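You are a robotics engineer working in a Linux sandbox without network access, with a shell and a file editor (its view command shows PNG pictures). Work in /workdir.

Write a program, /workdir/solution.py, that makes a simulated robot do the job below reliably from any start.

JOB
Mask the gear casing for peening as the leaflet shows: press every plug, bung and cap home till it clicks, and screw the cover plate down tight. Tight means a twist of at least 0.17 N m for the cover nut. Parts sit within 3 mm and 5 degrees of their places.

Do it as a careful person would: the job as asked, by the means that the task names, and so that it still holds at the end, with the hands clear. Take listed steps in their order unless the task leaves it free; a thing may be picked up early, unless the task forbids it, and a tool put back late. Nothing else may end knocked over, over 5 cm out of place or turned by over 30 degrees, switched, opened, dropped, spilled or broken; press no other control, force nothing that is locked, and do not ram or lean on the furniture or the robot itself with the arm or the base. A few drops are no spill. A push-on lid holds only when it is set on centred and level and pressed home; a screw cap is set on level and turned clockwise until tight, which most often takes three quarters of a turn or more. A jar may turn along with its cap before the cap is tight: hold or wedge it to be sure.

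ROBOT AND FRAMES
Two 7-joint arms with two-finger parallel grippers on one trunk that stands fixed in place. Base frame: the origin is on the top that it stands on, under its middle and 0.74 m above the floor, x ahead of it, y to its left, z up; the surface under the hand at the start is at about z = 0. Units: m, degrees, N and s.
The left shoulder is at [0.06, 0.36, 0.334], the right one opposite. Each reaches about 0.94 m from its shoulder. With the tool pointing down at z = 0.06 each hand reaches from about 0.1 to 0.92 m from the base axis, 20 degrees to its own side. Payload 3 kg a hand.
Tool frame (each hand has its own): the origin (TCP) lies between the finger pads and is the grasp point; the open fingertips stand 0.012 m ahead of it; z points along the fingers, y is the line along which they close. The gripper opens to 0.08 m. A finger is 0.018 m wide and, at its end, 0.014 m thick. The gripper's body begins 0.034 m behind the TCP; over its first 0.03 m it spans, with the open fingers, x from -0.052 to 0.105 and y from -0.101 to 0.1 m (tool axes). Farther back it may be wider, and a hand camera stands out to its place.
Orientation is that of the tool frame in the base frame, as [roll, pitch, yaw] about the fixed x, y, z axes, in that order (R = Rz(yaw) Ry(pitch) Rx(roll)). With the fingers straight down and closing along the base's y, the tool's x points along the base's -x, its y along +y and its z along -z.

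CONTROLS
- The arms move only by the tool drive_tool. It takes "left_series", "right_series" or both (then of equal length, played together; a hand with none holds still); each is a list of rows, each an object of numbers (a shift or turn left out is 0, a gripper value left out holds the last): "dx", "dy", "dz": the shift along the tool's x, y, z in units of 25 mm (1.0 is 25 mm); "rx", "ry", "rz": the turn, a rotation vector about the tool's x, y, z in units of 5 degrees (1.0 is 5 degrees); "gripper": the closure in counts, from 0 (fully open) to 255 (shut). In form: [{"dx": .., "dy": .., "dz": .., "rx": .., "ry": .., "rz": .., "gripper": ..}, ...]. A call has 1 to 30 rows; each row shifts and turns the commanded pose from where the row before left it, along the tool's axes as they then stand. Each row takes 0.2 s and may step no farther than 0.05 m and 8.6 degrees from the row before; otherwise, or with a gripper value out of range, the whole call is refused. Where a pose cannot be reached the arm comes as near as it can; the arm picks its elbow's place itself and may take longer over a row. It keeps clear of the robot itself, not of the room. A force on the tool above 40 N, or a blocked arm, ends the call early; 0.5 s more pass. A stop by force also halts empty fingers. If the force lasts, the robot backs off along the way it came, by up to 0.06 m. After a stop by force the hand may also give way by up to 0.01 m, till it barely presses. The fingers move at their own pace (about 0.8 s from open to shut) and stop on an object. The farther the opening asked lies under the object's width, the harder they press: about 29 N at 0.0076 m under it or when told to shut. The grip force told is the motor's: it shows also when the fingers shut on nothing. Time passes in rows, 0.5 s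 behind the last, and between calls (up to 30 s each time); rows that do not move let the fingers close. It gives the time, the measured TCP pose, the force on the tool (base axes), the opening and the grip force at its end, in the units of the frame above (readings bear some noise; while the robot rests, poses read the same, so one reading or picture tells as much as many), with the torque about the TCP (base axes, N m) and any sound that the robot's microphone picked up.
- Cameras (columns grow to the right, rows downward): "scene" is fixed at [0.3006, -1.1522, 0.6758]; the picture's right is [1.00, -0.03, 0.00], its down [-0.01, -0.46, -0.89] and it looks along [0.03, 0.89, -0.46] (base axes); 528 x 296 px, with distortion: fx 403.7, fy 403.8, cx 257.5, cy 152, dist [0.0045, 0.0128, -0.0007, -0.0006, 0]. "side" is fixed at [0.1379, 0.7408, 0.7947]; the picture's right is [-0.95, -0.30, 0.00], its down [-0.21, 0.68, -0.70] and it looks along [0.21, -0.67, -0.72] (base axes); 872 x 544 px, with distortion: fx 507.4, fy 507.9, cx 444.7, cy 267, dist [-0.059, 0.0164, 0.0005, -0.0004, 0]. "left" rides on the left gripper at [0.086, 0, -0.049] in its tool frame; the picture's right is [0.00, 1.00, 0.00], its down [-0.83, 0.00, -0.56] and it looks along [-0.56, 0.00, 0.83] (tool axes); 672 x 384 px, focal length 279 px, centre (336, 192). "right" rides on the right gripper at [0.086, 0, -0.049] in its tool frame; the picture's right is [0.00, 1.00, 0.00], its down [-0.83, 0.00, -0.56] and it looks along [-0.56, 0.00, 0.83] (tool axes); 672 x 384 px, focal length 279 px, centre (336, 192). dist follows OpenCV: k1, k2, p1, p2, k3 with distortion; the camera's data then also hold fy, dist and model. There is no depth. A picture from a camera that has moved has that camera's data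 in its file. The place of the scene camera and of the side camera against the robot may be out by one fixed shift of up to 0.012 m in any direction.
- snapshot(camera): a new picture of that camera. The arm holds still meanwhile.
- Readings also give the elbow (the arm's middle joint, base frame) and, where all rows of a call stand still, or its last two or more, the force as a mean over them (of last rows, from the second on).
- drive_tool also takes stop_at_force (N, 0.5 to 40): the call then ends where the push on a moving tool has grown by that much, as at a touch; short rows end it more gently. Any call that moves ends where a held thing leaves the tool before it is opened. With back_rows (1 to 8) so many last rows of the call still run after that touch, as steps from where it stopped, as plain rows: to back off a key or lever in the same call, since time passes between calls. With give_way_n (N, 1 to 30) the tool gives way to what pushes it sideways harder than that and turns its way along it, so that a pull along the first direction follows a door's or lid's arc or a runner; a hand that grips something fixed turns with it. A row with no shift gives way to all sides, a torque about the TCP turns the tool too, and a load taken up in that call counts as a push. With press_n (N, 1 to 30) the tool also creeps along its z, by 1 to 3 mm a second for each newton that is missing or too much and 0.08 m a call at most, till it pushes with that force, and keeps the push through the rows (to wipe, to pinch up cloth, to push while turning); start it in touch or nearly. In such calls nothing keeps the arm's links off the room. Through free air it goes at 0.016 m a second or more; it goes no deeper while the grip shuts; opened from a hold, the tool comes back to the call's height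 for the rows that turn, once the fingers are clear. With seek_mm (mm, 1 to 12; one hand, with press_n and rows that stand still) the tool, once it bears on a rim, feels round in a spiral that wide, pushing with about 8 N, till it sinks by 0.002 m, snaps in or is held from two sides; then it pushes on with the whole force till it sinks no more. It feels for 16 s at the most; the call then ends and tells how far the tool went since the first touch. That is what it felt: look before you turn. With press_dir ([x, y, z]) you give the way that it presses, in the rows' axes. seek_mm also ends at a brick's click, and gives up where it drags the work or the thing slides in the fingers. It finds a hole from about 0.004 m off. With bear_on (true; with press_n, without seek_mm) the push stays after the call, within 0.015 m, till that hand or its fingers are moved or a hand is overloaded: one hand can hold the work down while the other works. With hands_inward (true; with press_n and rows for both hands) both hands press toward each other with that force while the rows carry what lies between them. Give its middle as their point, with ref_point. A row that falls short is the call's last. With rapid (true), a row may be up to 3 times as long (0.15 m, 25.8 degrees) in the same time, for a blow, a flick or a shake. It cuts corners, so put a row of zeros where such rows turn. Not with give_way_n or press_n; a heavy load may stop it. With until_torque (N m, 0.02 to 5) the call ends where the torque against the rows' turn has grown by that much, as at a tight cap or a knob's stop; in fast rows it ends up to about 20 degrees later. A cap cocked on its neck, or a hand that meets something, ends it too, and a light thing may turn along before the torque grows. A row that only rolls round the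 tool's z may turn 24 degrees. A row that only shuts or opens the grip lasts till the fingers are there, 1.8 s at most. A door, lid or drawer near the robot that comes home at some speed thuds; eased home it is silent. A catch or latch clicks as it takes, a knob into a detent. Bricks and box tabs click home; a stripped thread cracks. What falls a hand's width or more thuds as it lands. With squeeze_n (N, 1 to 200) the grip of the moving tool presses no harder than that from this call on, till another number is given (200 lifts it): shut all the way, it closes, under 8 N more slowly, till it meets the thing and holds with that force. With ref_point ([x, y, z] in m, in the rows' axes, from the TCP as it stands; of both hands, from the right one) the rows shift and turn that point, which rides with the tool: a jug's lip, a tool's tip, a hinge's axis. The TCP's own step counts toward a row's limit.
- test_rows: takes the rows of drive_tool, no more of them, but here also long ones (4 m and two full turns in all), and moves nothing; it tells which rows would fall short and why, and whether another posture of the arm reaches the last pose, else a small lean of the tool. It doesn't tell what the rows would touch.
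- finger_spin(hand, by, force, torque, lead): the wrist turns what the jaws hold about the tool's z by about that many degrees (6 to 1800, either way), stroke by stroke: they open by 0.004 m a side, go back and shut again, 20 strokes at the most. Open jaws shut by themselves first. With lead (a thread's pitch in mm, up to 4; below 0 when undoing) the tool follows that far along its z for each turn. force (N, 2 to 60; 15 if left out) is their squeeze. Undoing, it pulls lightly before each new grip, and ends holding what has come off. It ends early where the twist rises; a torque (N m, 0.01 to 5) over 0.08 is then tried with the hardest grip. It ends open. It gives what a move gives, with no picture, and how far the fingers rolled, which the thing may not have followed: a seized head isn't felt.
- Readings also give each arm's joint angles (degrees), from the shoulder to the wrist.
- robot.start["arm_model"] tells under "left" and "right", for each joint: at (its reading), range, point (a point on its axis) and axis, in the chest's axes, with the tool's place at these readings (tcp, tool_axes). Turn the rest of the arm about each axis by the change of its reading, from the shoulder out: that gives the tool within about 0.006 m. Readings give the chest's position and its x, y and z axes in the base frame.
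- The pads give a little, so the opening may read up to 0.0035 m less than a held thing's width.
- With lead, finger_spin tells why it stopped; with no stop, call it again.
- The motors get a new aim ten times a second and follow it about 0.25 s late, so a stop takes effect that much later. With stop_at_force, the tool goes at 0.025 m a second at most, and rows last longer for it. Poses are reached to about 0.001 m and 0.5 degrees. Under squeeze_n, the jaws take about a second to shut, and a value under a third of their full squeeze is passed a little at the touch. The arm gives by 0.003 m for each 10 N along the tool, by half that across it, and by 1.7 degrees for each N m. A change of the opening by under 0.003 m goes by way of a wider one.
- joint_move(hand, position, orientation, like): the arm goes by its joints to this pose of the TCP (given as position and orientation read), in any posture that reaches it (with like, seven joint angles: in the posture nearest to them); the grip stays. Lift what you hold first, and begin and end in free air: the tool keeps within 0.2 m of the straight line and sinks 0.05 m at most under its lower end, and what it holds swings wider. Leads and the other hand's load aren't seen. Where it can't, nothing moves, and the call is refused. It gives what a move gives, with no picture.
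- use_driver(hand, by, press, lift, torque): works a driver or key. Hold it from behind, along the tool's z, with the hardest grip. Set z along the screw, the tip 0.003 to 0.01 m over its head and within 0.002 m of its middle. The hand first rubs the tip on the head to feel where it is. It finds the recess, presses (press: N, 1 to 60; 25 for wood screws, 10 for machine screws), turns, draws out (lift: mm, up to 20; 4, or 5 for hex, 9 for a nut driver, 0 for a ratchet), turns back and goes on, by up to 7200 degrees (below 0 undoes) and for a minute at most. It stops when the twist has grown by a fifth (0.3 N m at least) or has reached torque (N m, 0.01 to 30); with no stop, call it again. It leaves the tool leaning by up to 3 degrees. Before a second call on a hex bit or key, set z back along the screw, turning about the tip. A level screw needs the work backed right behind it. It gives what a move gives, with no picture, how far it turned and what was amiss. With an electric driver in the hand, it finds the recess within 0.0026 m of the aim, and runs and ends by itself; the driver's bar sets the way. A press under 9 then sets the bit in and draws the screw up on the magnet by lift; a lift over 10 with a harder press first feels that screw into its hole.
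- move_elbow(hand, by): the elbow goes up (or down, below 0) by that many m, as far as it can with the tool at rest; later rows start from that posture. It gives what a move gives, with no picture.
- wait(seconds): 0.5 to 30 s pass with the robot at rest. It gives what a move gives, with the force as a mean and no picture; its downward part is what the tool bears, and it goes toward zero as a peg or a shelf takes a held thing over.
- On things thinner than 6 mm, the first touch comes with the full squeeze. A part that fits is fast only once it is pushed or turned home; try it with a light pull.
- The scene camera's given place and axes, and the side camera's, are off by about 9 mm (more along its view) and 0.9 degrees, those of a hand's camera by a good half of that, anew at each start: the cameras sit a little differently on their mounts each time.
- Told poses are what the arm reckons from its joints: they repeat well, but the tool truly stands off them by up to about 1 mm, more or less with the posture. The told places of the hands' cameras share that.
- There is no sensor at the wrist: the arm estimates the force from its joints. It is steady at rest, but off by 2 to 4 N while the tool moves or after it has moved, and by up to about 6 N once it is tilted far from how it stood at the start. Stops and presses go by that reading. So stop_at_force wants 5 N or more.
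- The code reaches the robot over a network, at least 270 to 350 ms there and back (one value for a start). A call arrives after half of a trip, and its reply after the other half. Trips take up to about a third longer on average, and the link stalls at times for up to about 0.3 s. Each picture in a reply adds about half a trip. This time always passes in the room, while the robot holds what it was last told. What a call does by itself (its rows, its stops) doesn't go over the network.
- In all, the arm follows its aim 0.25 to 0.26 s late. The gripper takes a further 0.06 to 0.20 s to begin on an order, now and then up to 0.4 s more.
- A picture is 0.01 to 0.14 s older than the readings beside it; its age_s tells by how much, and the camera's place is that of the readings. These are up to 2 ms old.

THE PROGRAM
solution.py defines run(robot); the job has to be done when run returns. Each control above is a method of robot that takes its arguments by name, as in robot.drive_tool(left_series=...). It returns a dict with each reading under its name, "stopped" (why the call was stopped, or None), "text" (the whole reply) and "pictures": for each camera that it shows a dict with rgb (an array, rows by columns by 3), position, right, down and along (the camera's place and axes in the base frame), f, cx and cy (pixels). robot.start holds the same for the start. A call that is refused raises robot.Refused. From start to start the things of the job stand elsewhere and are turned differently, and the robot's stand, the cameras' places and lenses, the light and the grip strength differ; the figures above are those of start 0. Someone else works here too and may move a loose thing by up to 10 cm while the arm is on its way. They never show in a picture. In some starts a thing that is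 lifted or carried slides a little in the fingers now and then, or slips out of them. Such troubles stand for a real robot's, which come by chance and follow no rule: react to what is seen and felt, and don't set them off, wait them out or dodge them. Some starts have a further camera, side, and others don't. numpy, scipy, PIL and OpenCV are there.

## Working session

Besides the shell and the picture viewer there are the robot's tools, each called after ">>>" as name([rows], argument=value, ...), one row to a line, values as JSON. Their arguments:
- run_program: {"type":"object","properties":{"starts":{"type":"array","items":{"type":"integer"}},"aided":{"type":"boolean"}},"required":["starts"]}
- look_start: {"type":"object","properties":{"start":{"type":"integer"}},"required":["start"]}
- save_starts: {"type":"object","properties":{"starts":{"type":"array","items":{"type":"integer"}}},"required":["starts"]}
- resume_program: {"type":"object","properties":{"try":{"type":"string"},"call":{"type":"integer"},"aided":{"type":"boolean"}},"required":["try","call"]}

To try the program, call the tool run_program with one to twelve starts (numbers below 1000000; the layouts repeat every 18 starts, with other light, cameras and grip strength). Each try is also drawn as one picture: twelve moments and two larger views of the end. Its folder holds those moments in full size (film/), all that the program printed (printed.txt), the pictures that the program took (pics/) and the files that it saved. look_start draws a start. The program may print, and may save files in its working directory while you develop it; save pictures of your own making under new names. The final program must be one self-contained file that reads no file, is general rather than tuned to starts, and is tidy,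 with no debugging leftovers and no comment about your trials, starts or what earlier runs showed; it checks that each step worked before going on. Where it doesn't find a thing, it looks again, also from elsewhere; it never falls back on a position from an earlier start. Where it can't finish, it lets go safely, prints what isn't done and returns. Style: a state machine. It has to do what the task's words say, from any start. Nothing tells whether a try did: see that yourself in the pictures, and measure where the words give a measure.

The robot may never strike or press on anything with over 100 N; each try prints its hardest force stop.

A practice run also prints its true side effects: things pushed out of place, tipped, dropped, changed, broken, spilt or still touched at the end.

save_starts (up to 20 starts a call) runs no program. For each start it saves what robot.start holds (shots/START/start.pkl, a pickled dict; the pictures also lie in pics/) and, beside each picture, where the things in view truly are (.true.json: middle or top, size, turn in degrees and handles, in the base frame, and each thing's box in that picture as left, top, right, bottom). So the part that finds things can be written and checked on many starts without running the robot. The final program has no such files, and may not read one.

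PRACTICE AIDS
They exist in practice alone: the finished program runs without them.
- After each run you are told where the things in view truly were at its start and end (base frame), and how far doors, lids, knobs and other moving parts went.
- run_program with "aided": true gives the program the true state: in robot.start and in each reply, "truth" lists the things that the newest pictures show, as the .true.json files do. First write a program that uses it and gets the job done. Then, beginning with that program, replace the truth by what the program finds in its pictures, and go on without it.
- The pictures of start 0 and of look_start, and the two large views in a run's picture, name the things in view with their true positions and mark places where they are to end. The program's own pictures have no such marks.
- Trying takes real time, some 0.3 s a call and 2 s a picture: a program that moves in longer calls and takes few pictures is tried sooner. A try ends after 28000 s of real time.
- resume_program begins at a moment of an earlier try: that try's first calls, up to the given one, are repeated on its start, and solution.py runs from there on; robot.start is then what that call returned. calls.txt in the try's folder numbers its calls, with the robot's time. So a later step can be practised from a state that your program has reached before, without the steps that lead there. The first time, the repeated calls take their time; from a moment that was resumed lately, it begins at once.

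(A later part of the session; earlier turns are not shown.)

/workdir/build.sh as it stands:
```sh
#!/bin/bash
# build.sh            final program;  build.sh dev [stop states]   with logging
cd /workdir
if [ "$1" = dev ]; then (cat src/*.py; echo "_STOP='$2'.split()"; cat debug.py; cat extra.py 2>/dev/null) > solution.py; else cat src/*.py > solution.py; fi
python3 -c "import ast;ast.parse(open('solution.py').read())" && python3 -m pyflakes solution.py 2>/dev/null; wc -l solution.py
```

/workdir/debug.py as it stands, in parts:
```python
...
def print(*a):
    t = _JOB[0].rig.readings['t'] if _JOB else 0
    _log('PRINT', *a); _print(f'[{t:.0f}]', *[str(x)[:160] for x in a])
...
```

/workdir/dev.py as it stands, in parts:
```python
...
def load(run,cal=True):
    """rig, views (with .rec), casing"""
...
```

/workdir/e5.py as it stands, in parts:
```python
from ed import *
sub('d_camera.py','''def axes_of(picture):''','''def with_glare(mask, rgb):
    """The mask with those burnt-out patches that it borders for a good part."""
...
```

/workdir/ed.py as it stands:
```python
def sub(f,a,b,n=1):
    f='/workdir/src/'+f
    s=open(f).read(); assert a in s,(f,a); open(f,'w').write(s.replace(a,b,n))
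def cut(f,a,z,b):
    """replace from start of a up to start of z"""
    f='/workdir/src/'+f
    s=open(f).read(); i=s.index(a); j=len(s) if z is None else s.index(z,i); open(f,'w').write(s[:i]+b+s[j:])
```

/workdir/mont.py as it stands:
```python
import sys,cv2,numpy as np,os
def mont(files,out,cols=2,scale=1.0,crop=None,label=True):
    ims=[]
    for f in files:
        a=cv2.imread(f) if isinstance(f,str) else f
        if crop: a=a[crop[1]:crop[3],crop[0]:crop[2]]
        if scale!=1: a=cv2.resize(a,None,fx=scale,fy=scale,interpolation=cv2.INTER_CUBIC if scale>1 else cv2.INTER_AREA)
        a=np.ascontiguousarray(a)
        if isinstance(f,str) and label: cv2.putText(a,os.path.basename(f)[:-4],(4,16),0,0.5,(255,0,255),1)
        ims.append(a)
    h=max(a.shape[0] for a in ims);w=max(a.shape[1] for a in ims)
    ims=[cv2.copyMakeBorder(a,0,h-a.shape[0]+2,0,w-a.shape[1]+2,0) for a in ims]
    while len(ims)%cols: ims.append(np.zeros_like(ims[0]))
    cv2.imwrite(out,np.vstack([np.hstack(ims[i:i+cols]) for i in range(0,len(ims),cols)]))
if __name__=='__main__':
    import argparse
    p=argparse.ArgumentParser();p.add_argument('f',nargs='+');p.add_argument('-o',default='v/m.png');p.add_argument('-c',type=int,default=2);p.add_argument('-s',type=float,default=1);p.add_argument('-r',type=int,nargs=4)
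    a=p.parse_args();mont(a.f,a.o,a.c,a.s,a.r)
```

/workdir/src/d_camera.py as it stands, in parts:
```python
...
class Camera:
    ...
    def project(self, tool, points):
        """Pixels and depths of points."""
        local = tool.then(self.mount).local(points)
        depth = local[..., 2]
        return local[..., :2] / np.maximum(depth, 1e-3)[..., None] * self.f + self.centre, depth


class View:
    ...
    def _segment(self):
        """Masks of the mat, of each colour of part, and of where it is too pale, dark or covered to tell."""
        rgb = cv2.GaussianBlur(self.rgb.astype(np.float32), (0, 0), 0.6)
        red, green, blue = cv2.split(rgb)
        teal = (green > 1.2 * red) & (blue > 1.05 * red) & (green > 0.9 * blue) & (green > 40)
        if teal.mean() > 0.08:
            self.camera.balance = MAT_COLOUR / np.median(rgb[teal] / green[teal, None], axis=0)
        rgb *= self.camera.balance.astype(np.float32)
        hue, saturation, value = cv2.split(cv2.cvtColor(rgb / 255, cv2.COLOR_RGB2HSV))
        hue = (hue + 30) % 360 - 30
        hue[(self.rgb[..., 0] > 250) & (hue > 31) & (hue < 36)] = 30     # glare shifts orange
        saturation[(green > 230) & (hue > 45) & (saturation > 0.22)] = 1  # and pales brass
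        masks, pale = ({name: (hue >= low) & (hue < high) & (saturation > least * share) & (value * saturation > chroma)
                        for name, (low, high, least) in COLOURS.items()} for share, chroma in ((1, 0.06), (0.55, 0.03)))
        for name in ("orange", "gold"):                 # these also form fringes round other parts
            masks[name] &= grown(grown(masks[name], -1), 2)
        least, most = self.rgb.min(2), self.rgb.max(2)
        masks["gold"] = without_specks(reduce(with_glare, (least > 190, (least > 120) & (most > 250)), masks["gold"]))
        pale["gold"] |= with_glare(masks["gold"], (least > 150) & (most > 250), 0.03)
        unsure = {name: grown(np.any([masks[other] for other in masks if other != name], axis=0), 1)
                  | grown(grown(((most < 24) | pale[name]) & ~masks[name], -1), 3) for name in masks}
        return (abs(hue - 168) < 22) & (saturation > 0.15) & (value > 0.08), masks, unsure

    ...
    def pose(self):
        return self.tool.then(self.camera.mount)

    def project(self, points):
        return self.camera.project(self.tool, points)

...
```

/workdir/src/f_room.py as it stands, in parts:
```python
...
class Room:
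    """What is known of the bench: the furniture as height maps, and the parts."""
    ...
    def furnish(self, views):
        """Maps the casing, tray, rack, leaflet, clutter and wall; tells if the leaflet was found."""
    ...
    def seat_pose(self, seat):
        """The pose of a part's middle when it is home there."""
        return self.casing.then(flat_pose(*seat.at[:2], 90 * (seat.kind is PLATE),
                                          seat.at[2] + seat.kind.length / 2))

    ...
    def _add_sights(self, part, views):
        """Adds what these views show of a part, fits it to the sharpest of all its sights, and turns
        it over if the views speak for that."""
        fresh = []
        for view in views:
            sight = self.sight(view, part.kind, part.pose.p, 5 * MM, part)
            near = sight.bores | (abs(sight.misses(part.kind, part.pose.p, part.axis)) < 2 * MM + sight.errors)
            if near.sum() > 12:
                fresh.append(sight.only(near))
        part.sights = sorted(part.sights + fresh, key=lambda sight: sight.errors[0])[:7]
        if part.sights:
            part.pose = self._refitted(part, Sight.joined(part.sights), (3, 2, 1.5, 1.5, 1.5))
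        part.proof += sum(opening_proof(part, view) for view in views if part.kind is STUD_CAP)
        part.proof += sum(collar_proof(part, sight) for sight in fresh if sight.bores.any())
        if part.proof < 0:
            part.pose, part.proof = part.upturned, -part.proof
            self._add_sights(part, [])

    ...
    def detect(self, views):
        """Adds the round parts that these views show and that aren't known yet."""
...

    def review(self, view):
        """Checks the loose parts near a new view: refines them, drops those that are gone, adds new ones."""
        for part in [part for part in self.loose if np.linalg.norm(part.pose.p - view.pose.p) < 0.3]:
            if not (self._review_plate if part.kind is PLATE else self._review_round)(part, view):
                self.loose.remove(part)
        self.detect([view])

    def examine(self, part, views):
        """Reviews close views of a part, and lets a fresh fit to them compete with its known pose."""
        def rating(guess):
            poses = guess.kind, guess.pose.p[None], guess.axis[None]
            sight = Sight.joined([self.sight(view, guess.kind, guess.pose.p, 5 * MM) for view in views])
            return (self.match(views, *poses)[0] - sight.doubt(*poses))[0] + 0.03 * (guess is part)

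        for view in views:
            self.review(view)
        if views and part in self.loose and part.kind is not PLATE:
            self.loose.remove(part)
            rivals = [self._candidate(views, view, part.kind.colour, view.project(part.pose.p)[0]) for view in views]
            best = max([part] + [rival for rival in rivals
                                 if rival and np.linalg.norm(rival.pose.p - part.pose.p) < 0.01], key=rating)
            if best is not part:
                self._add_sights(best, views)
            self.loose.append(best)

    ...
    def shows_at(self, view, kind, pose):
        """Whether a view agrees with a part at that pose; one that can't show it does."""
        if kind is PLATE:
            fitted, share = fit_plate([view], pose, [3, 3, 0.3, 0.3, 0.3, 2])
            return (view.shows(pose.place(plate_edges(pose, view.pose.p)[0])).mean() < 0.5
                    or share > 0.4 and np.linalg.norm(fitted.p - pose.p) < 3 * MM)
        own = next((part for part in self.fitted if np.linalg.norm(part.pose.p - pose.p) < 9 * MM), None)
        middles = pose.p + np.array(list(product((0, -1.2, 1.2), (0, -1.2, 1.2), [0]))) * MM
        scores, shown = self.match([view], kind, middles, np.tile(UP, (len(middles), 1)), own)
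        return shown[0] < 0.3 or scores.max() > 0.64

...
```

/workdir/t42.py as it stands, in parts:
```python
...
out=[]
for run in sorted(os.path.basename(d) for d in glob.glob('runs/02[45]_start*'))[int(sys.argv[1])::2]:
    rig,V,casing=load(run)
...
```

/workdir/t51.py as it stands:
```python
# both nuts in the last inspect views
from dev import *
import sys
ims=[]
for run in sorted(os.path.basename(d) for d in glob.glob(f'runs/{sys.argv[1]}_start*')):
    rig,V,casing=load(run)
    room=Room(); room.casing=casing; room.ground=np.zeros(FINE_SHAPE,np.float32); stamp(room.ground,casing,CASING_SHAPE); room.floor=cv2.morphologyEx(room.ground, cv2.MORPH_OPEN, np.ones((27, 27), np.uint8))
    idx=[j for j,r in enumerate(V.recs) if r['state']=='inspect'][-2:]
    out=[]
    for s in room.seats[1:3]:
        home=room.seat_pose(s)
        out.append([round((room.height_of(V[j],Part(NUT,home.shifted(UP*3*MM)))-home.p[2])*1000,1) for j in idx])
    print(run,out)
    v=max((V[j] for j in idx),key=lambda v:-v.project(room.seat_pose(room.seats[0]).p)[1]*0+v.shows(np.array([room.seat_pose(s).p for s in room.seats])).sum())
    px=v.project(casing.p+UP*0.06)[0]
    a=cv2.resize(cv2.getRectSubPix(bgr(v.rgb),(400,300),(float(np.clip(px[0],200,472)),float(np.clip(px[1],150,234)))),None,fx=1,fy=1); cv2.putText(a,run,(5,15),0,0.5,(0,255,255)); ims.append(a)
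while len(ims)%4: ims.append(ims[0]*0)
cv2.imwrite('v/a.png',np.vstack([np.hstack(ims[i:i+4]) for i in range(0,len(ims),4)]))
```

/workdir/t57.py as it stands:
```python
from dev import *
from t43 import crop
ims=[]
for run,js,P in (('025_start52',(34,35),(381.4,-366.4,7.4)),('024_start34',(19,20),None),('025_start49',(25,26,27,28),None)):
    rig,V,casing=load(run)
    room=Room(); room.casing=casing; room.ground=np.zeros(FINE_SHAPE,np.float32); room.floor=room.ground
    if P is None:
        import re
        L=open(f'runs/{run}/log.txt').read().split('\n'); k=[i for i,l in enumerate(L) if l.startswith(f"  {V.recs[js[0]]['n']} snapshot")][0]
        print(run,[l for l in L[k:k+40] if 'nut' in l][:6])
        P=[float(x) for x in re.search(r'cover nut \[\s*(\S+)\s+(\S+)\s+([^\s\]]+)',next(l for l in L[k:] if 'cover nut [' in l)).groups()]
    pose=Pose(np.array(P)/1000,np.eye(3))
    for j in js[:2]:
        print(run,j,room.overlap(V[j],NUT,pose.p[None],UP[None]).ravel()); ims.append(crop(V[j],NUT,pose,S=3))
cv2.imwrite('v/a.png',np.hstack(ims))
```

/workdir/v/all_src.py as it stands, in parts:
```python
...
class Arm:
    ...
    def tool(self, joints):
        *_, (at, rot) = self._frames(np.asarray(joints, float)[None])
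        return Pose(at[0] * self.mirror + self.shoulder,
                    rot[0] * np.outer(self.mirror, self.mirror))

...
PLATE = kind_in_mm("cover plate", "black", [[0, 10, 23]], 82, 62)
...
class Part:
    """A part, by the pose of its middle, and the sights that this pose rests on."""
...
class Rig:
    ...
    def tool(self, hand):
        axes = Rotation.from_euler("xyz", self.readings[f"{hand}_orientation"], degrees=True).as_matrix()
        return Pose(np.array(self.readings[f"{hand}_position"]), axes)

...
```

View /workdir/v/a.png

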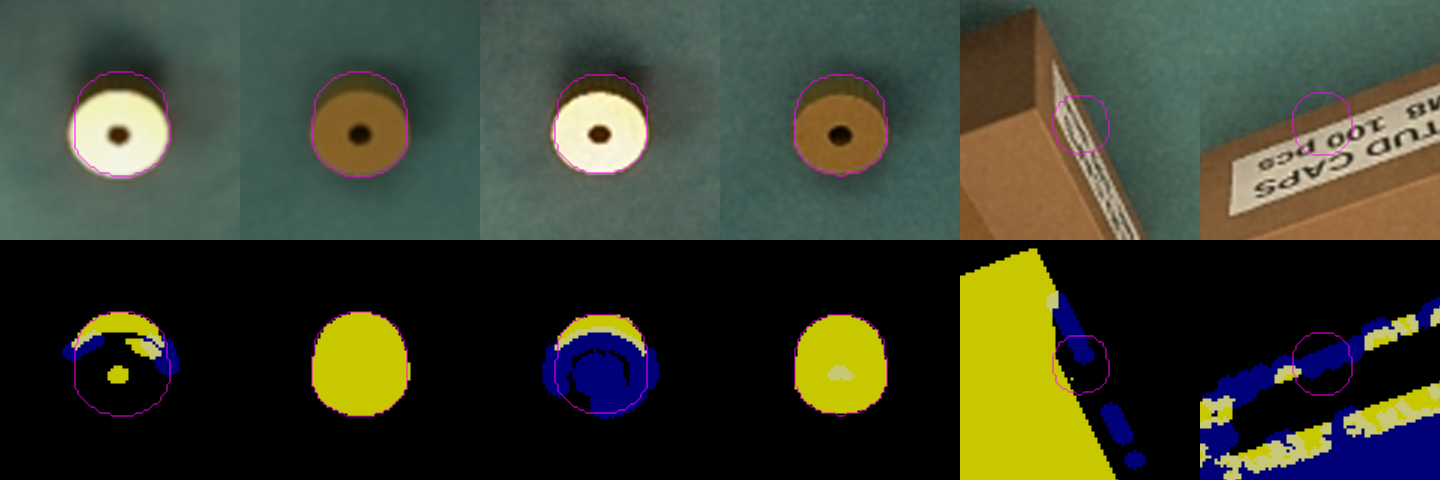

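```bash
cd /workdir && cat > t58.py <<'E'
from dev import *
for run,j,P in (('025_start52',34,(381.4,-366.4,14)),('024_start34',19,(381.6,-365.2,14)),('024_start34',21,(381.6,-365.2,14))):
    rig,V,casing=load(run); v=V[j]; x,y=np.rint(v.project(np.array(P)/1000)[0]).astype(int)
    print(run,v.rgb.reshape(-1,3).max(0)); print(v.rgb[y-14:y+16:3,x+6].tolist())
E
python3 t58.py
```

```text
025_start52 [247 246 231]
[[71, 57, 21], [241, 237, 177], [240, 240, 180], [240, 242, 189], [241, 242, 200], [242, 243, 211], [242, 243, 215], [243, 244, 219], [244, 245, 223], [207, 205, 180]]
024_start34 [255 249 232]
[[89, 72, 32], [251, 241, 188], [243, 238, 184], [245, 241, 195], [245, 242, 205], [248, 243, 209], [248, 245, 218], [246, 241, 217], [255, 248, 221], [86, 89, 70]]
024_start34 [255 248 229]
[[50, 34, 1], [246, 240, 188], [245, 240, 184], [245, 242, 192], [244, 242, 201], [243, 238, 207], [241, 238, 209], [244, 240, 213], [248, 242, 217], [90, 93, 76]]
```

```bash
cd /workdir && python3 - <<'E'
import glob,numpy as np,cv2,os
out=[]
for d in sorted(glob.glob('runs/02[4-8]_start*')):
    for h in('left','right'):
        fs=sorted(glob.glob(d+f'/pics/*{h}.png'))[1:16]
        if fs: out.append(np.max([cv2.blur(cv2.imread(f),(3,3)).reshape(-1,3).max(0) for f in fs],axis=0)[::-1])
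a=np.array(out); print(len(a)); print(np.percentile(a,[0,1,5,10,25,50,75,100],axis=0).T)
E
```

```text
112
[[180.   237.88 250.55 255.   255.   255.   255.   255.  ]
 [179.   240.55 249.1  255.   255.   255.   255.   255.  ]
 [174.   237.33 248.1  253.1  255.   255.   255.   255.  ]]
```

```bash
cd /workdir && python3 - <<'E'
from ed import *
sub('d_camera.py',"(least > 150) & (most > 250), 0.03)","(least > 140) & (most > 215), 0.03)")
E
python3 t57.py | grep -v cover; sed -i "s/runs\/02\[45\]_start/runs\/02[5-8]_start/" t42.py; sed -i "s/for run in sorted(os.path.basename(d) for d in glob.glob('runs\/02\[5-8\]_start\*'))/for run in sorted(os.path.basename(d) for d in glob.glob('runs\/02[5-8]_start*') if os.path.exists(d+'\/views.pkl'))/" t42.py; (OMP_NUM_THREADS=1 python3 t42.py 0 > v/o0.txt &  OMP_NUM_THREADS=1 python3 t42.py 1 > v/o1.txt; wait); cat v/o0.txt v/o1.txt; OMP_NUM_THREADS=1 python3 t5.py | cut -c1-260
```

```text
025_start52 34 [0.11 0.01 0.  ]
025_start52 35 [0.99 0.01 0.01]
024_start34 19 [0.12 0.01 0.01]
024_start34 20 [0.94 0.03 0.  ]
025_start49 25 [0.12 0.68 0.24]
025_start49 26 [0.   0.59 0.01]
0.0 0.0 025_start46 55 wide plug
0.0 0.0 025_start52 91 wide plug
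0.0 0.0 025_start52 110 small plug
0.0 0.0 028_start110 59 wide plug
0.77 0.58 025_start50 54 stud cap
0.78 0.25 027_start101 48 wide plug
0.8 0.57 025_start42 63 stud cap
0.8 0.61 026_start57 62 stud cap
cover nut 44 [0.9  0.92 0.94] [0.82 0.88 0.92]
small bung 22 [0.93 0.93 0.95] [0.95 0.96 0.99]
large bung 22 [0.94 0.95 0.96] [0.98 1.   1.  ]
wide plug 44 [0.   0.9  0.93] [0.   0.26 0.81]
stud cap 91 [0.77 0.82 0.86] [0.51 0.58 0.63]
small plug 132 [0.   0.9  0.93] [0.   0.8  0.89]
0.0 0.0 026_start56 48 wide plug
0.0 0.0 027_start106 51 wide plug
0.0 0.0 027_start106 70 small plug
0.6 0.97 028_start117 38 cover nut
0.79 0.65 028_start115 59 stud cap
0.79 0.88 027_start104 64 small plug
0.81 0.64 027_start102 53 stud cap
0.81 0.66 027_start104 47 stud cap
cover nut 41 [0.6  0.92 0.94] [0.84 0.9  0.93]
small bung 21 [0.92 0.93 0.95] [0.97 0.98 1.  ]
large bung 20 [0.95 0.95 0.96] [1. 1. 1.]
wide plug 42 [0.   0.89 0.93] [0.   0.6  0.82]
stud cap 84 [0.79 0.83 0.85] [0.55 0.6  0.64]
small plug 126 [0.   0.89 0.93] [0.   0.74 0.9 ]
0  n17 10s extra cover nut [ 455. -244.   12.] t0 n7
1  n17 11s extra cover nut [ 367. -399.   12.] t1 n5
2  n17 11s extra cover nut [564. -43.   8.] t1 n7
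3  n17 11s extra cover nut [401. -99.  13.] t6 n7 | NUT [401. -99.  13.] t6
4  n17 10s extra cover nut [423.  45.   7.] t1 n5
5  n17 10s extra cover nut [502.  66.   8.] t2 n7
6  n17 10s extra cover nut [ 138. -245.    8.] t1 n5
7  n17 10s extra cover nut [ 622. -213.    7.] t0 n4
8  n17 9s extra cover nut [ 544. -207.    8.] t1 n6 | NUT [ 225. -315.   10.] t28
9  n17 9s extra cover nut [406. -21.   8.] t2 n7
10  n17 9s extra small plug [327. 483.  16.] t1 n4
11  n17 9s extra cover nut [ 465. -490.    8.] t1 n5
12  n17 8s extra cover nut [ 232. -372.   11.] t0 n2
13  n17 9s extra cover nut [ 282. -275.    9.] t28 n4 | NUT [ 282. -275.    9.] t28
14  n17 10s extra cover nut [506. -17.   8.] t2 n7
15  n17 9s extra cover nut [ 455. -204.   11.] t0 n7
16  n17 9s extra cover nut [ 381. -366.    7.] t2 n4
17  n17 9s extra cover nut [ 449. -382.   12.] t1 n6
```

```bash
cd /workdir && sed -i 's/scores.max() > 0.64/scores.max() > 0.68/' src/f_room.py && grep -E "^    [a-z]+ [a-z]+ \[.* n[01] " runs/02[5-8]*/log.txt | sed -E 's/runs\///; s/\/log.txt//; s/ +/ /g' | awk '{k=$1 $2 $3; c[k]++; if(c[k]<=3) print}' | cut -c1-90 | head -70; echo; for f in runs/02[5-8]*/log.txt; do echo -n "$(grep -c '^EXAMINE' $f) "; done
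```

```text
025_start46: wide plug [496. 147.6 10.8] t99 n1 
025_start49: cover nut [ 642.6 -417.8 8.3] t0 n1 
025_start49: cover nut [ 646.9 -446.1 7.9] t179 n1 
025_start49: cover nut [ 646.9 -446.1 7.9] t179 n1 
025_start52: cover nut [ 381.4 -366.4 7.3] t2 n1 
025_start52: cover nut [ 381.3 -366.5 7.2] t1 n1 
025_start52: cover nut [ 381.4 -366.4 7.1] t1 n1 
026_start55: small plug [247. 419.4 16.6] t0 n1 
027_start101: stud cap [ 666.9 -535.8 8.4] t91 n1 0.1
027_start104: cover nut [ 679.6 -331.2 9.2] t23 n1 

3 6 3 2 9 7 6 7 5 16 21 12 5 6 7 5 4 3 3 6 2 2 4 6 8 7 5 5 4 7 7 5 7 4 6 3 3 8 3 6 2 6 7 
```

```bash
cd /workdir && python3 - <<'E'
from ed import *
cut('f_room.py',"    def review(self, view):","    def examine",'''    def review(self, *views):
        """Checks the loose parts near new views: refines them, drops those that are gone, adds new ones."""
        for view in views:
            for part in [part for part in self.loose if np.linalg.norm(part.pose.p - view.pose.p) < 0.3]:
                if not (self._review_plate if part.kind is PLATE else self._review_round)(part, view):
                    self.loose.remove(part)
        self.detect(views)

''')
sub('f_room.py',"""        for view in views:
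            self.review(view)
        if views and""","""        self.review(*views)
        if views and""")
E
cat > t59.py <<'E'
# false finds: replay detect on later views of a run with the furnished room; list finds that no true part explains
from dev import *
import sys,re
def one(run):
    cv2.setNumThreads(1)
    rig,V,casing=load(run)
    n=sum(r['state']=='survey' for r in V.recs); vs=V[:n]
    vs.sort(key=lambda v:v.tool.p[2]>0.25); vs=vs[:6]+V.first+vs[6:]
    room=Room();room.casing=casing;room.furnish(vs);room.surveyed=True
    room.detect(vs); out=[f'{run} n{len(room.loose)}']
    known=list(room.loose); room.fitted=[Part(s.kind,room.seat_pose(s)) for s in room.seats[1:]]
    j=n
    while j<len(V.recs):
        st=V.recs[j]['state']; k=j+1
        if st in('examine','search'):
            while k<len(V.recs) and V.recs[k]['state']==st and k-j<(2 if st=='examine' else 10): k+=1
        if st in('examine','search','approach'):
            room.loose=list(known); room.detect(V[j:k])
            out+=[f"  {j} {st} {p.kind.name} {np.round(p.pose.p*1000)} t{p.tilt:.0f}" for p in room.loose if p not in known and (p.pose.p[0]>0.6 or p.pose.p[1]<-0.5 or p.pose.p[1]>0.7)]
        for i in range(j,k): V[i]=None
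        j=k
    return '\n'.join(out)
if __name__=='__main__':
    from multiprocessing import Pool
    for o in Pool(2).imap(one,sys.argv[1:]): print(o,flush=True)
E
time OMP_NUM_THREADS=1 python3 t59.py 025_start49 027_start101 027_start104 026_start69 028_start119 028_start115 027_start103 027_start105; grep -B3 -A3 -E "666.9|679.6" runs/027_start10[14]/log.txt | cut -c1-130 | grep -v " t[0-9]*\.[0-9]"
```

```text
025_start49 n16
  30 examine stud cap [ 645. -367.   11.] t88
027_start101 n16
  84 examine small plug [ 420. -570.    8.] t96
  86 approach small plug [ 420. -569.    7.] t96
027_start104 n16
  17 examine cover nut [ 680. -331.    9.] t23
026_start69 n16
028_start119 n16
  82 examine small plug [ 419. -570.    8.] t95
  84 approach small plug [ 419. -569.    9.] t77
028_start115 n16
027_start103 n16
027_start105 n16
runs/027_start101/log.txt-  340 snapshot right
runs/027_start101/log.txt-  casing [339.9 -31.3   0. ] -0.01
runs/027_start101/log.txt:    stud cap [ 666.9 -535.8    8.4] t91 n1 0.1
runs/027_start101/log.txt-CHOOSE 
runs/027_start101/log.txt-  plan right stud cap [ 226.1 -417.2   10.9] t0 -> [269.6  42.2  67. ] cost 5.3 1.9 1.2 th42 o0.0 z19.6 
runs/027_start101/log.txt-APPROACH stud cap
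--
runs/027_start104/log.txt-  80 snapshot right
runs/027_start104/log.txt-  casing [339.7 169.3   0. ] -0.02
runs/027_start104/log.txt:    cover nut [ 679.6 -331.2    9.2] t23 n1 
runs/027_start104/log.txt-CHOOSE 
runs/027_start104/log.txt-  plan left cover nut [ 349.3 -302.6    7.6] t1 -> [374.2  76.8  79.4] cost 3.3 1.1 1.0 th0 o0.0 z13.9 w
runs/027_start104/log.txt-APPROACH cover nut
real	0m38.110s
user	1m13.284s
sys	0m0.374s
```

```bash
cd /workdir && ./build.sh dev
```

```text
2464 solution.py
```

>>> run_program(starts=[117,118,120,121,122,123,124,125,126,127], aided=true)

```text
start 117: the program ran to its end; ended at 1273 s after 527 calls; force stops 0; side effects: none; picture: runs/029_start117/film.png
truly, at the start (base frame, m): cover plate middle [0.298, -0.1, 0.009], turned 6.0 degrees; small plug middle [0.413, 0.36, 0.017], turned -35.0 degrees; small plug middle [0.235, 0.233, 0.027], turned -113.0 degrees; small plug middle [0.213, 0.296, 0.017], turned -140.0 degrees; small plug middle [0.484, 0.412, 0.017], turned 29.0 degrees; small plug middle [0.508, 0.109, 0.017], turned 62.0 degrees; wide plug middle [0.383, 0.569, 0.017], turned 119.0 degrees; wide plug middle [0.255, 0.487, 0.017], turned 13.0 degrees; large bung middle [0.401, -0.334, 0.017], turned 11.0 degrees; small bung middle [0.33, -0.2, 0.021], turned -94.0 degrees; stud cap middle [0.171, -0.191, 0.011], turned 60.0 degrees; stud cap middle [0.17, -0.131, 0.011], turned 67.0 degrees; stud cap middle [0.389, -0.196, 0.015], turned -95.0 degrees; stud cap middle [0.593, -0.131, 0.011], turned -11.0 degrees; cover nut middle [0.181, 0.069, 0.008], turned -149.0 degrees; cover nut middle [0.406, -0.02, 0.008], turned -91.0 degrees
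truly, at the end (base frame, m): cover plate middle [0.339, 0.077, 0.067], turned 90.0 degrees; small plug middle [0.412, 0.296, 0.069], turned -79.0 degrees; small plug middle [0.266, 0.19, 0.069], turned -114.0 degrees; small plug middle [0.414, 0.191, 0.069], turned 128.0 degrees; small plug middle [0.268, 0.296, 0.069], turned -8.0 degrees; small plug middle [0.267, 0.042, 0.069], turned 14.0 degrees; small plug middle [0.413, 0.042, 0.069], turned 47.0 degrees; wide plug middle [0.317, 0.296, 0.069], turned 59.0 degrees; wide plug middle [0.363, 0.296, 0.069], turned 13.0 degrees; large bung middle [0.34, 0.236, 0.069], turned -4.0 degrees; small bung middle [0.34, 0.156, 0.069], turned -94.0 degrees; stud cap middle [0.41, 0.132, 0.067], turned 46.0 degrees; stud cap middle [0.41, 0.243, 0.067], turned 111.0 degrees; stud cap middle [0.27, 0.132, 0.067], turned -80.0 degrees; stud cap middle [0.27, 0.243, 0.067], turned 19.0 degrees; cover nut middle [0.374, 0.076, 0.079], turned 152.0 degrees
[422] The cover nut has left the fingers.
[1272] The casing is masked.
tilts smallpl:2

start 118: the program ran to its end; ended at 1100 s after 469 calls; force stops 1, the hardest at 40 N; side effects: none; picture: runs/029_start118/film.png
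truly, at the start (base frame, m): cover plate middle [0.285, -0.292, 0.009], turned 179.0 degrees; small plug middle [0.465, 0.294, 0.017], turned -8.0 degrees; small plug middle [0.499, 0.232, 0.017], turned 176.0 degrees; small plug middle [0.464, 0.211, 0.017], turned -11.0 degrees; small plug middle [0.449, 0.441, 0.017], turned 166.0 degrees; small plug middle [0.327, 0.483, 0.017], turned 135.0 degrees; small plug middle [0.199, 0.293, 0.017], turned 120.0 degrees; wide plug middle [0.479, 0.048, 0.017], turned -116.0 degrees; wide plug middle [0.238, 0.437, 0.011], turned -100.0 degrees; large bung middle [0.542, -0.234, 0.017], turned -155.0 degrees; small bung middle [0.221, -0.194, 0.017], turned -101.0 degrees; stud cap middle [0.383, -0.309, 0.015], turned 0.0 degrees; stud cap middle [0.473, -0.256, 0.015], turned -155.0 degrees; stud cap middle [0.534, -0.306, 0.011], turned -144.0 degrees; stud cap middle [0.09, -0.049, 0.011], turned -118.0 degrees; cover nut middle [0.43, -0.443, 0.008], turned 79.0 degrees
truly, at the end (base frame, m): cover plate middle [0.34, -0.023, 0.067], turned -90.0 degrees; small plug middle [0.266, 0.09, 0.069], turned -23.0 degrees; small plug middle [0.268, 0.196, 0.069], turned 161.0 degrees; small plug middle [0.414, 0.09, 0.069], turned -56.0 degrees; small plug middle [0.413, -0.058, 0.069], turned 32.0 degrees; small plug middle [0.267, -0.058, 0.069], turned 15.0 degrees; small plug middle [0.412, 0.196, 0.069], turned 75.0 degrees; wide plug middle [0.317, 0.196, 0.069], turned -86.0 degrees; wide plug middle [0.363, 0.196, 0.069], turned -52.0 degrees; large bung middle [0.34, 0.136, 0.069], turned -77.0 degrees; small bung middle [0.34, 0.056, 0.069], turned -71.0 degrees; stud cap middle [0.27, 0.032, 0.067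], turned 27.0 degrees; stud cap middle [0.41, 0.143, 0.067], turned 176.0 degrees; stud cap middle [0.27, 0.143, 0.067], turned -101.0 degrees; stud cap middle [0.41, 0.032, 0.067], turned -119.0 degrees; cover nut middle [0.374, -0.024, 0.079], turned 115.0 degrees
[1100] The casing is masked.
tilts

start 120: the program ran to its end; ended at 1190 s after 494 calls; force stops 0; side effects: none; picture: runs/029_start120/film.png
truly, at the start (base frame, m): cover plate middle [0.257, -0.244, 0.009], turned -2.0 degrees; small plug middle [0.217, 0.337, 0.017], turned -34.0 degrees; small plug middle [0.413, 0.074, 0.017], turned 34.0 degrees; small plug middle [0.331, 0.218, 0.017], turned 106.0 degrees; small plug middle [0.346, 0.311, 0.029], turned -144.0 degrees; small plug middle [0.325, 0.43, 0.008], turned 40.0 degrees; small plug middle [0.396, 0.402, 0.029], turned -106.0 degrees; wide plug middle [0.234, 0.405, 0.017], turned 109.0 degrees; wide plug middle [0.181, 0.015, 0.027], turned 83.0 degrees; large bung middle [0.441, -0.099, 0.017], turned -96.0 degrees; small bung middle [0.421, -0.26, 0.021], turned -158.0 degrees; stud cap middle [0.136, -0.264, 0.011], turned -129.0 degrees; stud cap middle [0.182, -0.183, 0.007], turned -85.0 degrees; stud cap middle [0.505, -0.229, 0.011], turned 51.0 degrees; stud cap middle [0.512, -0.334, 0.011], turned 175.0 degrees; cover nut middle [0.339, -0.379, 0.012], turned -106.0 degrees
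truly, at the end (base frame, m): cover plate middle [0.289, -0.074, 0.067], turned 90.0 degrees; small plug middle [0.362, 0.146, 0.069], turned -34.0 degrees; small plug middle [0.218, 0.146, 0.069], turned 34.0 degrees; small plug middle [0.216, 0.04, 0.069], turned 91.0 degrees; small plug middle [0.363, -0.108, 0.069], turned 125.0 degrees; small plug middle [0.364, 0.04, 0.069], turned -19.0 degrees; small plug middle [0.217, -0.108, 0.069], turned -121.0 degrees; wide plug middle [0.313, 0.146, 0.069], turned 169.0 degrees; wide plug middle [0.267, 0.146, 0.069], turned 83.0 degrees; large bung middle [0.29, 0.086, 0.069], turned -67.0 degrees; small bung middle [0.29, 0.006, 0.069], turned 142.0 degrees; stud cap middle [0.22, -0.018, 0.067], turned 128.0 degrees; stud cap middle [0.22, 0.093, 0.067], turned -146.0 degrees; stud cap middle [0.36, -0.018, 0.067], turned 80.0 degrees; stud cap middle [0.36, 0.093, 0.067], turned -171.0 degrees; cover nut middle [0.256, -0.074, 0.079], turned -44.0 degrees
[488] The large bung doesn't lie as planned.
[1190] The casing is masked.
tilts

start 121: the program ran to its end; ended at 1202 s after 488 calls; force stops 0; side effects: none; picture: runs/029_start121/film.png
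truly, at the start (base frame, m): cover plate middle [0.161, 0.126, 0.005], turned 177.0 degrees; small plug middle [0.514, 0.335, 0.017], turned -27.0 degrees; small plug middle [0.234, 0.406, 0.017], turned -82.0 degrees; small plug middle [0.485, 0.287, 0.017], turned -82.0 degrees; small plug middle [0.312, 0.586, 0.017], turned 117.0 degrees; small plug middle [0.506, 0.475, 0.017], turned 38.0 degrees; small plug middle [0.27, 0.498, 0.017], turned 124.0 degrees; wide plug middle [0.202, 0.276, 0.017], turned -61.0 degrees; wide plug middle [0.4, 0.356, 0.017], turned 28.0 degrees; large bung middle [0.498, 0.105, 0.017], turned 165.0 degrees; small bung middle [0.149, -0.066, 0.017], turned 50.0 degrees; stud cap middle [0.58, 0.001, 0.011], turned -45.0 degrees; stud cap middle [0.509, -0.233, 0.007], turned 93.0 degrees; stud cap middle [0.507, 0.015, 0.011], turned 102.0 degrees; stud cap middle [0.344, -0.13, 0.015], turned -29.0 degrees; cover nut middle [0.393, -0.328, 0.008], turned 70.0 degrees
truly, at the end (base frame, m): cover plate middle [0.339, 0.077, 0.067], turned 90.0 degrees; small plug middle [0.413, 0.042, 0.069], turned -117.0 degrees; small plug middle [0.412, 0.296, 0.069], turned -127.0 degrees; small plug middle [0.414, 0.19, 0.069], turned -142.0 degrees; small plug middle [0.268, 0.296, 0.069], turned 12.0 degrees; small plug middle [0.267, 0.042, 0.069], turned 9.0 degrees; small plug middle [0.266, 0.19, 0.069], turned 34.0 degrees; wide plug middle [0.317, 0.296, 0.069], turned -76.0 degrees; wide plug middle [0.363, 0.296, 0.069], turned 13.0 degrees; large bung middle [0.34, 0.236, 0.069], turned 150.0 degrees; small bung middle [0.34, 0.156, 0.069], turned 64.0 degrees; stud cap middle [0.27, 0.243, 0.067], turned -58.0 degrees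; stud cap middle [0.41, 0.132, 0.067], turned -145.0 degrees; stud cap middle [0.41, 0.243, 0.067], turned 117.0 degrees; stud cap middle [0.27, 0.132, 0.067], turned -59.0 degrees; cover nut middle [0.306, 0.076, 0.079], turned 72.0 degrees
[1202] The casing is masked.
tilts wideplu:2

start 122: the program ran to its end; ended at 1153 s after 486 calls; force stops 0; side effects: none; picture: runs/029_start122/film.png
truly, at the start (base frame, m): cover plate middle [0.35, -0.093, 0.009], turned -94.0 degrees; small plug middle [0.448, 0.297, 0.027], turned -146.0 degrees; small plug middle [0.354, 0.345, 0.017], turned -40.0 degrees; small plug middle [0.237, 0.147, 0.027], turned -173.0 degrees; small plug middle [0.396, 0.328, 0.027], turned -90.0 degrees; small plug middle [0.202, 0.404, 0.017], turned 127.0 degrees; small plug middle [0.209, 0.228, 0.008], turned 71.0 degrees; wide plug middle [0.26, 0.433, 0.029], turned 71.0 degrees; wide plug middle [0.464, 0.529, 0.017], turned 43.0 degrees; large bung middle [0.478, 0.141, 0.017], turned 172.0 degrees; small bung middle [0.535, -0.159, 0.017], turned -40.0 degrees; stud cap middle [0.206, 0.08, 0.011], turned -36.0 degrees; stud cap middle [0.213, -0.259, 0.011], turned 157.0 degrees; stud cap middle [0.103, -0.034, 0.011], turned -103.0 degrees; stud cap middle [0.163, 0.036, 0.011], turned 160.0 degrees; cover nut middle [0.349, -0.303, 0.008], turned -141.0 degrees
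truly, at the end (base frame, m): cover plate middle [0.34, 0.077, 0.067], turned -90.0 degrees; small plug middle [0.266, 0.19, 0.069], turned 169.0 degrees; small plug middle [0.268, 0.296, 0.069], turned -70.0 degrees; small plug middle [0.413, 0.042, 0.069], turned -173.0 degrees; small plug middle [0.414, 0.19, 0.069], turned -150.0 degrees; small plug middle [0.412, 0.296, 0.069], turned 82.0 degrees; small plug middle [0.267, 0.042, 0.069], turned 34.0 degrees; wide plug middle [0.363, 0.296, 0.069], turned 57.0 degrees; wide plug middle [0.317, 0.296, 0.069], turned -1.0 degrees; large bung middle [0.34, 0.236, 0.069], turned -174.0 degrees; small bung middle [0.34, 0.156, 0.069], turned -55.0 degrees; stud cap middle [0.27, 0.132, 0.067], turned -38.0 degrees; stud cap middle [0.41, 0.132, 0.067], turned -143.0 degrees; stud cap middle [0.41, 0.243, 0.067], turned -103.0 degrees; stud cap middle [0.27, 0.243, 0.067], turned 115.0 degrees; cover nut middle [0.306, 0.076, 0.079], turned 160.0 degrees
[1152] The casing is masked.
tilts

start 123: the program ran to its end; ended at 1089 s after 462 calls; force stops 2, the hardest at 40 N; side effects: none; picture: runs/029_start123/film.png
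truly, at the start (base frame, m): cover plate middle [0.292, -0.215, 0.009], turned 0.0 degrees; small plug middle [0.473, 0.33, 0.017], turned 79.0 degrees; small plug middle [0.218, 0.169, 0.017], turned 99.0 degrees; small plug middle [0.259, 0.293, 0.017], turned 75.0 degrees; small plug middle [0.272, 0.486, 0.017], turned -139.0 degrees; small plug middle [0.262, 0.416, 0.017], turned -68.0 degrees; small plug middle [0.206, 0.214, 0.017], turned 94.0 degrees; wide plug middle [0.363, 0.483, 0.017], turned -60.0 degrees; wide plug middle [0.485, 0.087, 0.017], turned -131.0 degrees; large bung middle [0.497, 0.005, 0.017], turned -96.0 degrees; small bung middle [0.277, -0.315, 0.021], turned -134.0 degrees; stud cap middle [0.354, -0.224, 0.015], turned -107.0 degrees; stud cap middle [0.272, -0.121, 0.007], turned 169.0 degrees; stud cap middle [0.165, -0.208, 0.011], turned -150.0 degrees; stud cap middle [0.529, -0.361, 0.011], turned 91.0 degrees; cover nut middle [0.603, -0.23, 0.008], turned -174.0 degrees
truly, at the end (base frame, m): cover plate middle [0.34, -0.023, 0.067], turned 90.0 degrees; small plug middle [0.413, -0.058, 0.069], turned 33.0 degrees; small plug middle [0.414, 0.09, 0.069], turned 24.0 degrees; small plug middle [0.412, 0.196, 0.069], turned 0.0 degrees; small plug middle [0.266, 0.09, 0.069], turned 132.0 degrees; small plug middle [0.267, -0.058, 0.069], turned 157.0 degrees; small plug middle [0.268, 0.196, 0.069], turned 94.0 degrees; wide plug middle [0.363, 0.196, 0.069], turned -75.0 degrees; wide plug middle [0.317, 0.196, 0.069], turned -130.0 degrees; large bung middle [0.34, 0.136, 0.069], turned -111.0 degrees; small bung middle [0.34, 0.056, 0.069], turned -119.0 degrees; stud cap middle [0.27, 0.032, 0.067], turned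 177.0 degrees; stud cap middle [0.27, 0.143, 0.067], turned 123.0 degrees; stud cap middle [0.41, 0.032, 0.067], turned -119.0 degrees; stud cap middle [0.41, 0.143, 0.067], turned 104.0 degrees; cover nut middle [0.374, -0.024, 0.079], turned 172.0 degrees
[1089] The casing is masked.
tilts

start 124: the program ran to its end; ended at 1058 s after 473 calls; force stops 0; side effects: none; picture: runs/029_start124/film.png
truly, at the start (base frame, m): cover plate middle [0.292, -0.165, 0.009], turned 0.0 degrees; small plug middle [0.222, 0.291, 0.017], turned -170.0 degrees; small plug middle [0.217, 0.435, 0.017], turned 98.0 degrees; small plug middle [0.473, 0.261, 0.017], turned -146.0 degrees; small plug middle [0.238, 0.33, 0.017], turned -24.0 degrees; small plug middle [0.21, 0.169, 0.008], turned 92.0 degrees; small plug middle [0.314, 0.304, 0.017], turned 43.0 degrees; wide plug middle [0.398, 0.313, 0.017], turned 81.0 degrees; wide plug middle [0.241, 0.406, 0.011], turned 90.0 degrees; large bung middle [0.432, -0.138, 0.021], turned -90.0 degrees; small bung middle [0.397, -0.294, 0.021], turned -54.0 degrees; stud cap middle [0.172, 0.12, 0.011], turned -52.0 degrees; stud cap middle [0.507, 0.003, 0.011], turned 46.0 degrees; stud cap middle [0.183, 0.01, 0.011], turned -70.0 degrees; stud cap middle [0.511, -0.106, 0.007], turned 88.0 degrees; cover nut middle [0.35, -0.168, 0.012], turned 98.0 degrees
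truly, at the end (base frame, m): cover plate middle [0.339, 0.027, 0.067], turned 90.0 degrees; small plug middle [0.266, 0.14, 0.069], turned 130.0 degrees; small plug middle [0.267, -0.008, 0.069], turned -22.0 degrees; small plug middle [0.414, 0.14, 0.069], turned -130.0 degrees; small plug middle [0.412, 0.246, 0.069], turned -53.0 degrees; small plug middle [0.413, -0.008, 0.069], turned 71.0 degrees; small plug middle [0.268, 0.246, 0.069], turned 88.0 degrees; wide plug middle [0.317, 0.246, 0.069], turned 36.0 degrees; wide plug middle [0.363, 0.246, 0.069], turned 96.0 degrees; large bung middle [0.34, 0.186, 0.069], turned 165.0 degrees; small bung middle [0.34, 0.106, 0.069], turned -54.0 degrees; stud cap middle [0.27, 0.082, 0.067], turned -70.0 degrees; stud cap middle [0.41, 0.193, 0.067], turned 61.0 degrees; stud cap middle [0.41, 0.082, 0.067], turned -97.0 degrees; stud cap middle [0.27, 0.193, 0.067], turned 170.0 degrees; cover nut middle [0.374, 0.026, 0.079], turned 136.0 degrees
[776] The stud cap doesn't lie as planned.
[1057] The casing is masked.
tilts

start 125: the program ran to its end; ended at 1153 s after 479 calls; force stops 1, the hardest at 40 N; side effects: none; picture: runs/029_start125/film.png
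truly, at the start (base frame, m): cover plate middle [0.505, -0.529, 0.005], turned -59.0 degrees; small plug middle [0.212, 0.006, 0.008], turned -102.0 degrees; small plug middle [0.506, 0.006, 0.017], turned 4.0 degrees; small plug middle [0.319, 0.368, 0.017], turned -21.0 degrees; small plug middle [0.481, 0.218, 0.017], turned -156.0 degrees; small plug middle [0.24, 0.206, 0.017], turned -179.0 degrees; small plug middle [0.23, 0.239, 0.017], turned -64.0 degrees; wide plug middle [0.358, 0.163, 0.017], turned -151.0 degrees; wide plug middle [0.332, 0.328, 0.029], turned 88.0 degrees; large bung middle [0.274, -0.343, 0.021], turned -66.0 degrees; small bung middle [0.57, -0.356, 0.017], turned 146.0 degrees; stud cap middle [0.212, -0.493, 0.011], turned 119.0 degrees; stud cap middle [0.483, -0.158, 0.011], turned 71.0 degrees; stud cap middle [0.147, -0.201, 0.011], turned -78.0 degrees; stud cap middle [0.33, -0.281, 0.015], turned -4.0 degrees; cover nut middle [0.306, -0.215, 0.008], turned 103.0 degrees
truly, at the end (base frame, m): cover plate middle [0.34, -0.123, 0.067], turned -90.0 degrees; small plug middle [0.267, -0.159, 0.069], turned -127.0 degrees; small plug middle [0.268, 0.096, 0.069], turned 19.0 degrees; small plug middle [0.412, 0.096, 0.069], turned -95.0 degrees; small plug middle [0.413, -0.158, 0.069], turned 175.0 degrees; small plug middle [0.414, -0.01, 0.069], turned 166.0 degrees; small plug middle [0.266, -0.01, 0.069], turned -94.0 degrees; wide plug middle [0.317, 0.096, 0.069], turned 164.0 degrees; wide plug middle [0.363, 0.096, 0.069], turned 58.0 degrees; large bung middle [0.34, 0.036, 0.069], turned -82.0 degrees; small bung middle [0.34, -0.044, 0.069], turned -124.0 degrees; stud cap middle [0.27, -0.068, 0.067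], turned 167.0 degrees; stud cap middle [0.41, 0.043, 0.069], turned 58.0 degrees; stud cap middle [0.27, 0.043, 0.067], turned -136.0 degrees; stud cap middle [0.41, -0.068, 0.067], turned 9.0 degrees; cover nut middle [0.306, -0.124, 0.079], turned 94.0 degrees
[330] The cover nut doesn't lie as planned.
[1153] The casing is masked.
tilts smallpl:3

start 126: the program ran to its end; ended at 1019 s after 451 calls; force stops 0; side effects: none; picture: runs/029_start126/film.png
truly, at the start (base frame, m): cover plate middle [0.292, -0.215, 0.009], turned 0.0 degrees; small plug middle [0.268, 0.404, 0.017], turned -66.0 degrees; small plug middle [0.515, 0.31, 0.017], turned -19.0 degrees; small plug middle [0.24, 0.361, 0.017], turned -151.0 degrees; small plug middle [0.441, 0.446, 0.017], turned -55.0 degrees; small plug middle [0.232, 0.203, 0.027], turned -162.0 degrees; small plug middle [0.201, 0.272, 0.017], turned -108.0 degrees; wide plug middle [0.388, 0.484, 0.017], turned 171.0 degrees; wide plug middle [0.394, 0.455, 0.013], turned 74.0 degrees; large bung middle [0.191, 0.071, 0.017], turned -43.0 degrees; small bung middle [0.502, -0.188, 0.017], turned -125.0 degrees; stud cap middle [0.179, -0.321, 0.011], turned -56.0 degrees; stud cap middle [0.337, -0.414, 0.011], turned -68.0 degrees; stud cap middle [0.477, -0.073, 0.011], turned 33.0 degrees; stud cap middle [0.247, -0.417, 0.011], turned -49.0 degrees; cover nut middle [0.161, -0.149, 0.008], turned -14.0 degrees
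truly, at the end (base frame, m): cover plate middle [0.339, -0.023, 0.067], turned 90.0 degrees; small plug middle [0.266, 0.09, 0.069], turned 25.0 degrees; small plug middle [0.413, -0.058, 0.069], turned -20.0 degrees; small plug middle [0.412, 0.196, 0.069], turned 179.0 degrees; small plug middle [0.267, -0.058, 0.069], turned -175.0 degrees; small plug middle [0.414, 0.09, 0.069], turned -163.0 degrees; small plug middle [0.268, 0.196, 0.069], turned 178.0 degrees; wide plug middle [0.317, 0.196, 0.069], turned 139.0 degrees; wide plug middle [0.363, 0.196, 0.069], turned -156.0 degrees; large bung middle [0.34, 0.136, 0.069], turned -43.0 degrees; small bung middle [0.34, 0.056, 0.069], turned -79.0 degrees; stud cap middle [0.41, 0.143, 0.067], turned -71.0 degrees; stud cap middle [0.27, 0.032, 0.067], turned 7.0 degrees; stud cap middle [0.41, 0.032, 0.067], turned 31.0 degrees; stud cap middle [0.27, 0.143, 0.067], turned 154.0 degrees; cover nut middle [0.374, -0.024, 0.079], turned -20.0 degrees
[1019] The casing is masked.
tilts wideplu:2

start 127: the program ran to its end; ended at 1289 s after 560 calls; force stops 3, the hardest at 40 N; side effects: none; picture: runs/029_start127/film.png
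truly, at the start (base frame, m): cover plate middle [0.292, -0.265, 0.009], turned 0.0 degrees; small plug middle [0.247, 0.419, 0.017], turned 103.0 degrees; small plug middle [0.207, 0.099, 0.017], turned 157.0 degrees; small plug middle [0.513, 0.182, 0.017], turned -136.0 degrees; small plug middle [0.244, 0.372, 0.017], turned 27.0 degrees; small plug middle [0.218, 0.029, 0.017], turned -54.0 degrees; small plug middle [0.466, 0.286, 0.02], turned -19.0 degrees; wide plug middle [0.489, 0.232, 0.011], turned -74.0 degrees; wide plug middle [0.266, 0.192, 0.017], turned -56.0 degrees; large bung middle [0.152, -0.069, 0.017], turned 17.0 degrees; small bung middle [0.553, -0.31, 0.017], turned -13.0 degrees; stud cap middle [0.484, 0.123, 0.011], turned -171.0 degrees; stud cap middle [0.254, -0.449, 0.011], turned -89.0 degrees; stud cap middle [0.209, -0.188, 0.011], turned -20.0 degrees; stud cap middle [0.494, -0.196, 0.011], turned -18.0 degrees; cover nut middle [0.503, -0.047, 0.008], turned 136.0 degrees
truly, at the end (base frame, m): cover plate middle [0.34, -0.074, 0.067], turned 90.0 degrees; small plug middle [0.267, -0.108, 0.069], turned -2.0 degrees; small plug middle [0.268, 0.146, 0.069], turned 127.0 degrees; small plug middle [0.413, -0.108, 0.069], turned -131.0 degrees; small plug middle [0.412, 0.146, 0.069], turned 28.0 degrees; small plug middle [0.414, 0.04, 0.069], turned -54.0 degrees; small plug middle [0.266, 0.04, 0.069], turned -154.0 degrees; wide plug middle [0.363, 0.146, 0.069], turned 27.0 degrees; wide plug middle [0.317, 0.146, 0.069], turned -116.0 degrees; large bung middle [0.34, 0.086, 0.069], turned 17.0 degrees; small bung middle [0.34, 0.006, 0.069], turned 32.0 degrees; stud cap middle [0.41, 0.093, 0.067], turned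 -155.0 degrees; stud cap middle [0.41, -0.018, 0.067], turned 2.0 degrees; stud cap middle [0.27, -0.018, 0.067], turned -49.0 degrees; stud cap middle [0.27, 0.093, 0.067], turned -4.0 degrees; cover nut middle [0.306, -0.074, 0.079], turned 106.0 degrees
[1062] Halted in carry: stopped (right hand): the held thing left the tool; the commanded pose is now the measured one
[1062] The small plug has left the fingers.
[1289] The casing is masked.
tilts
```

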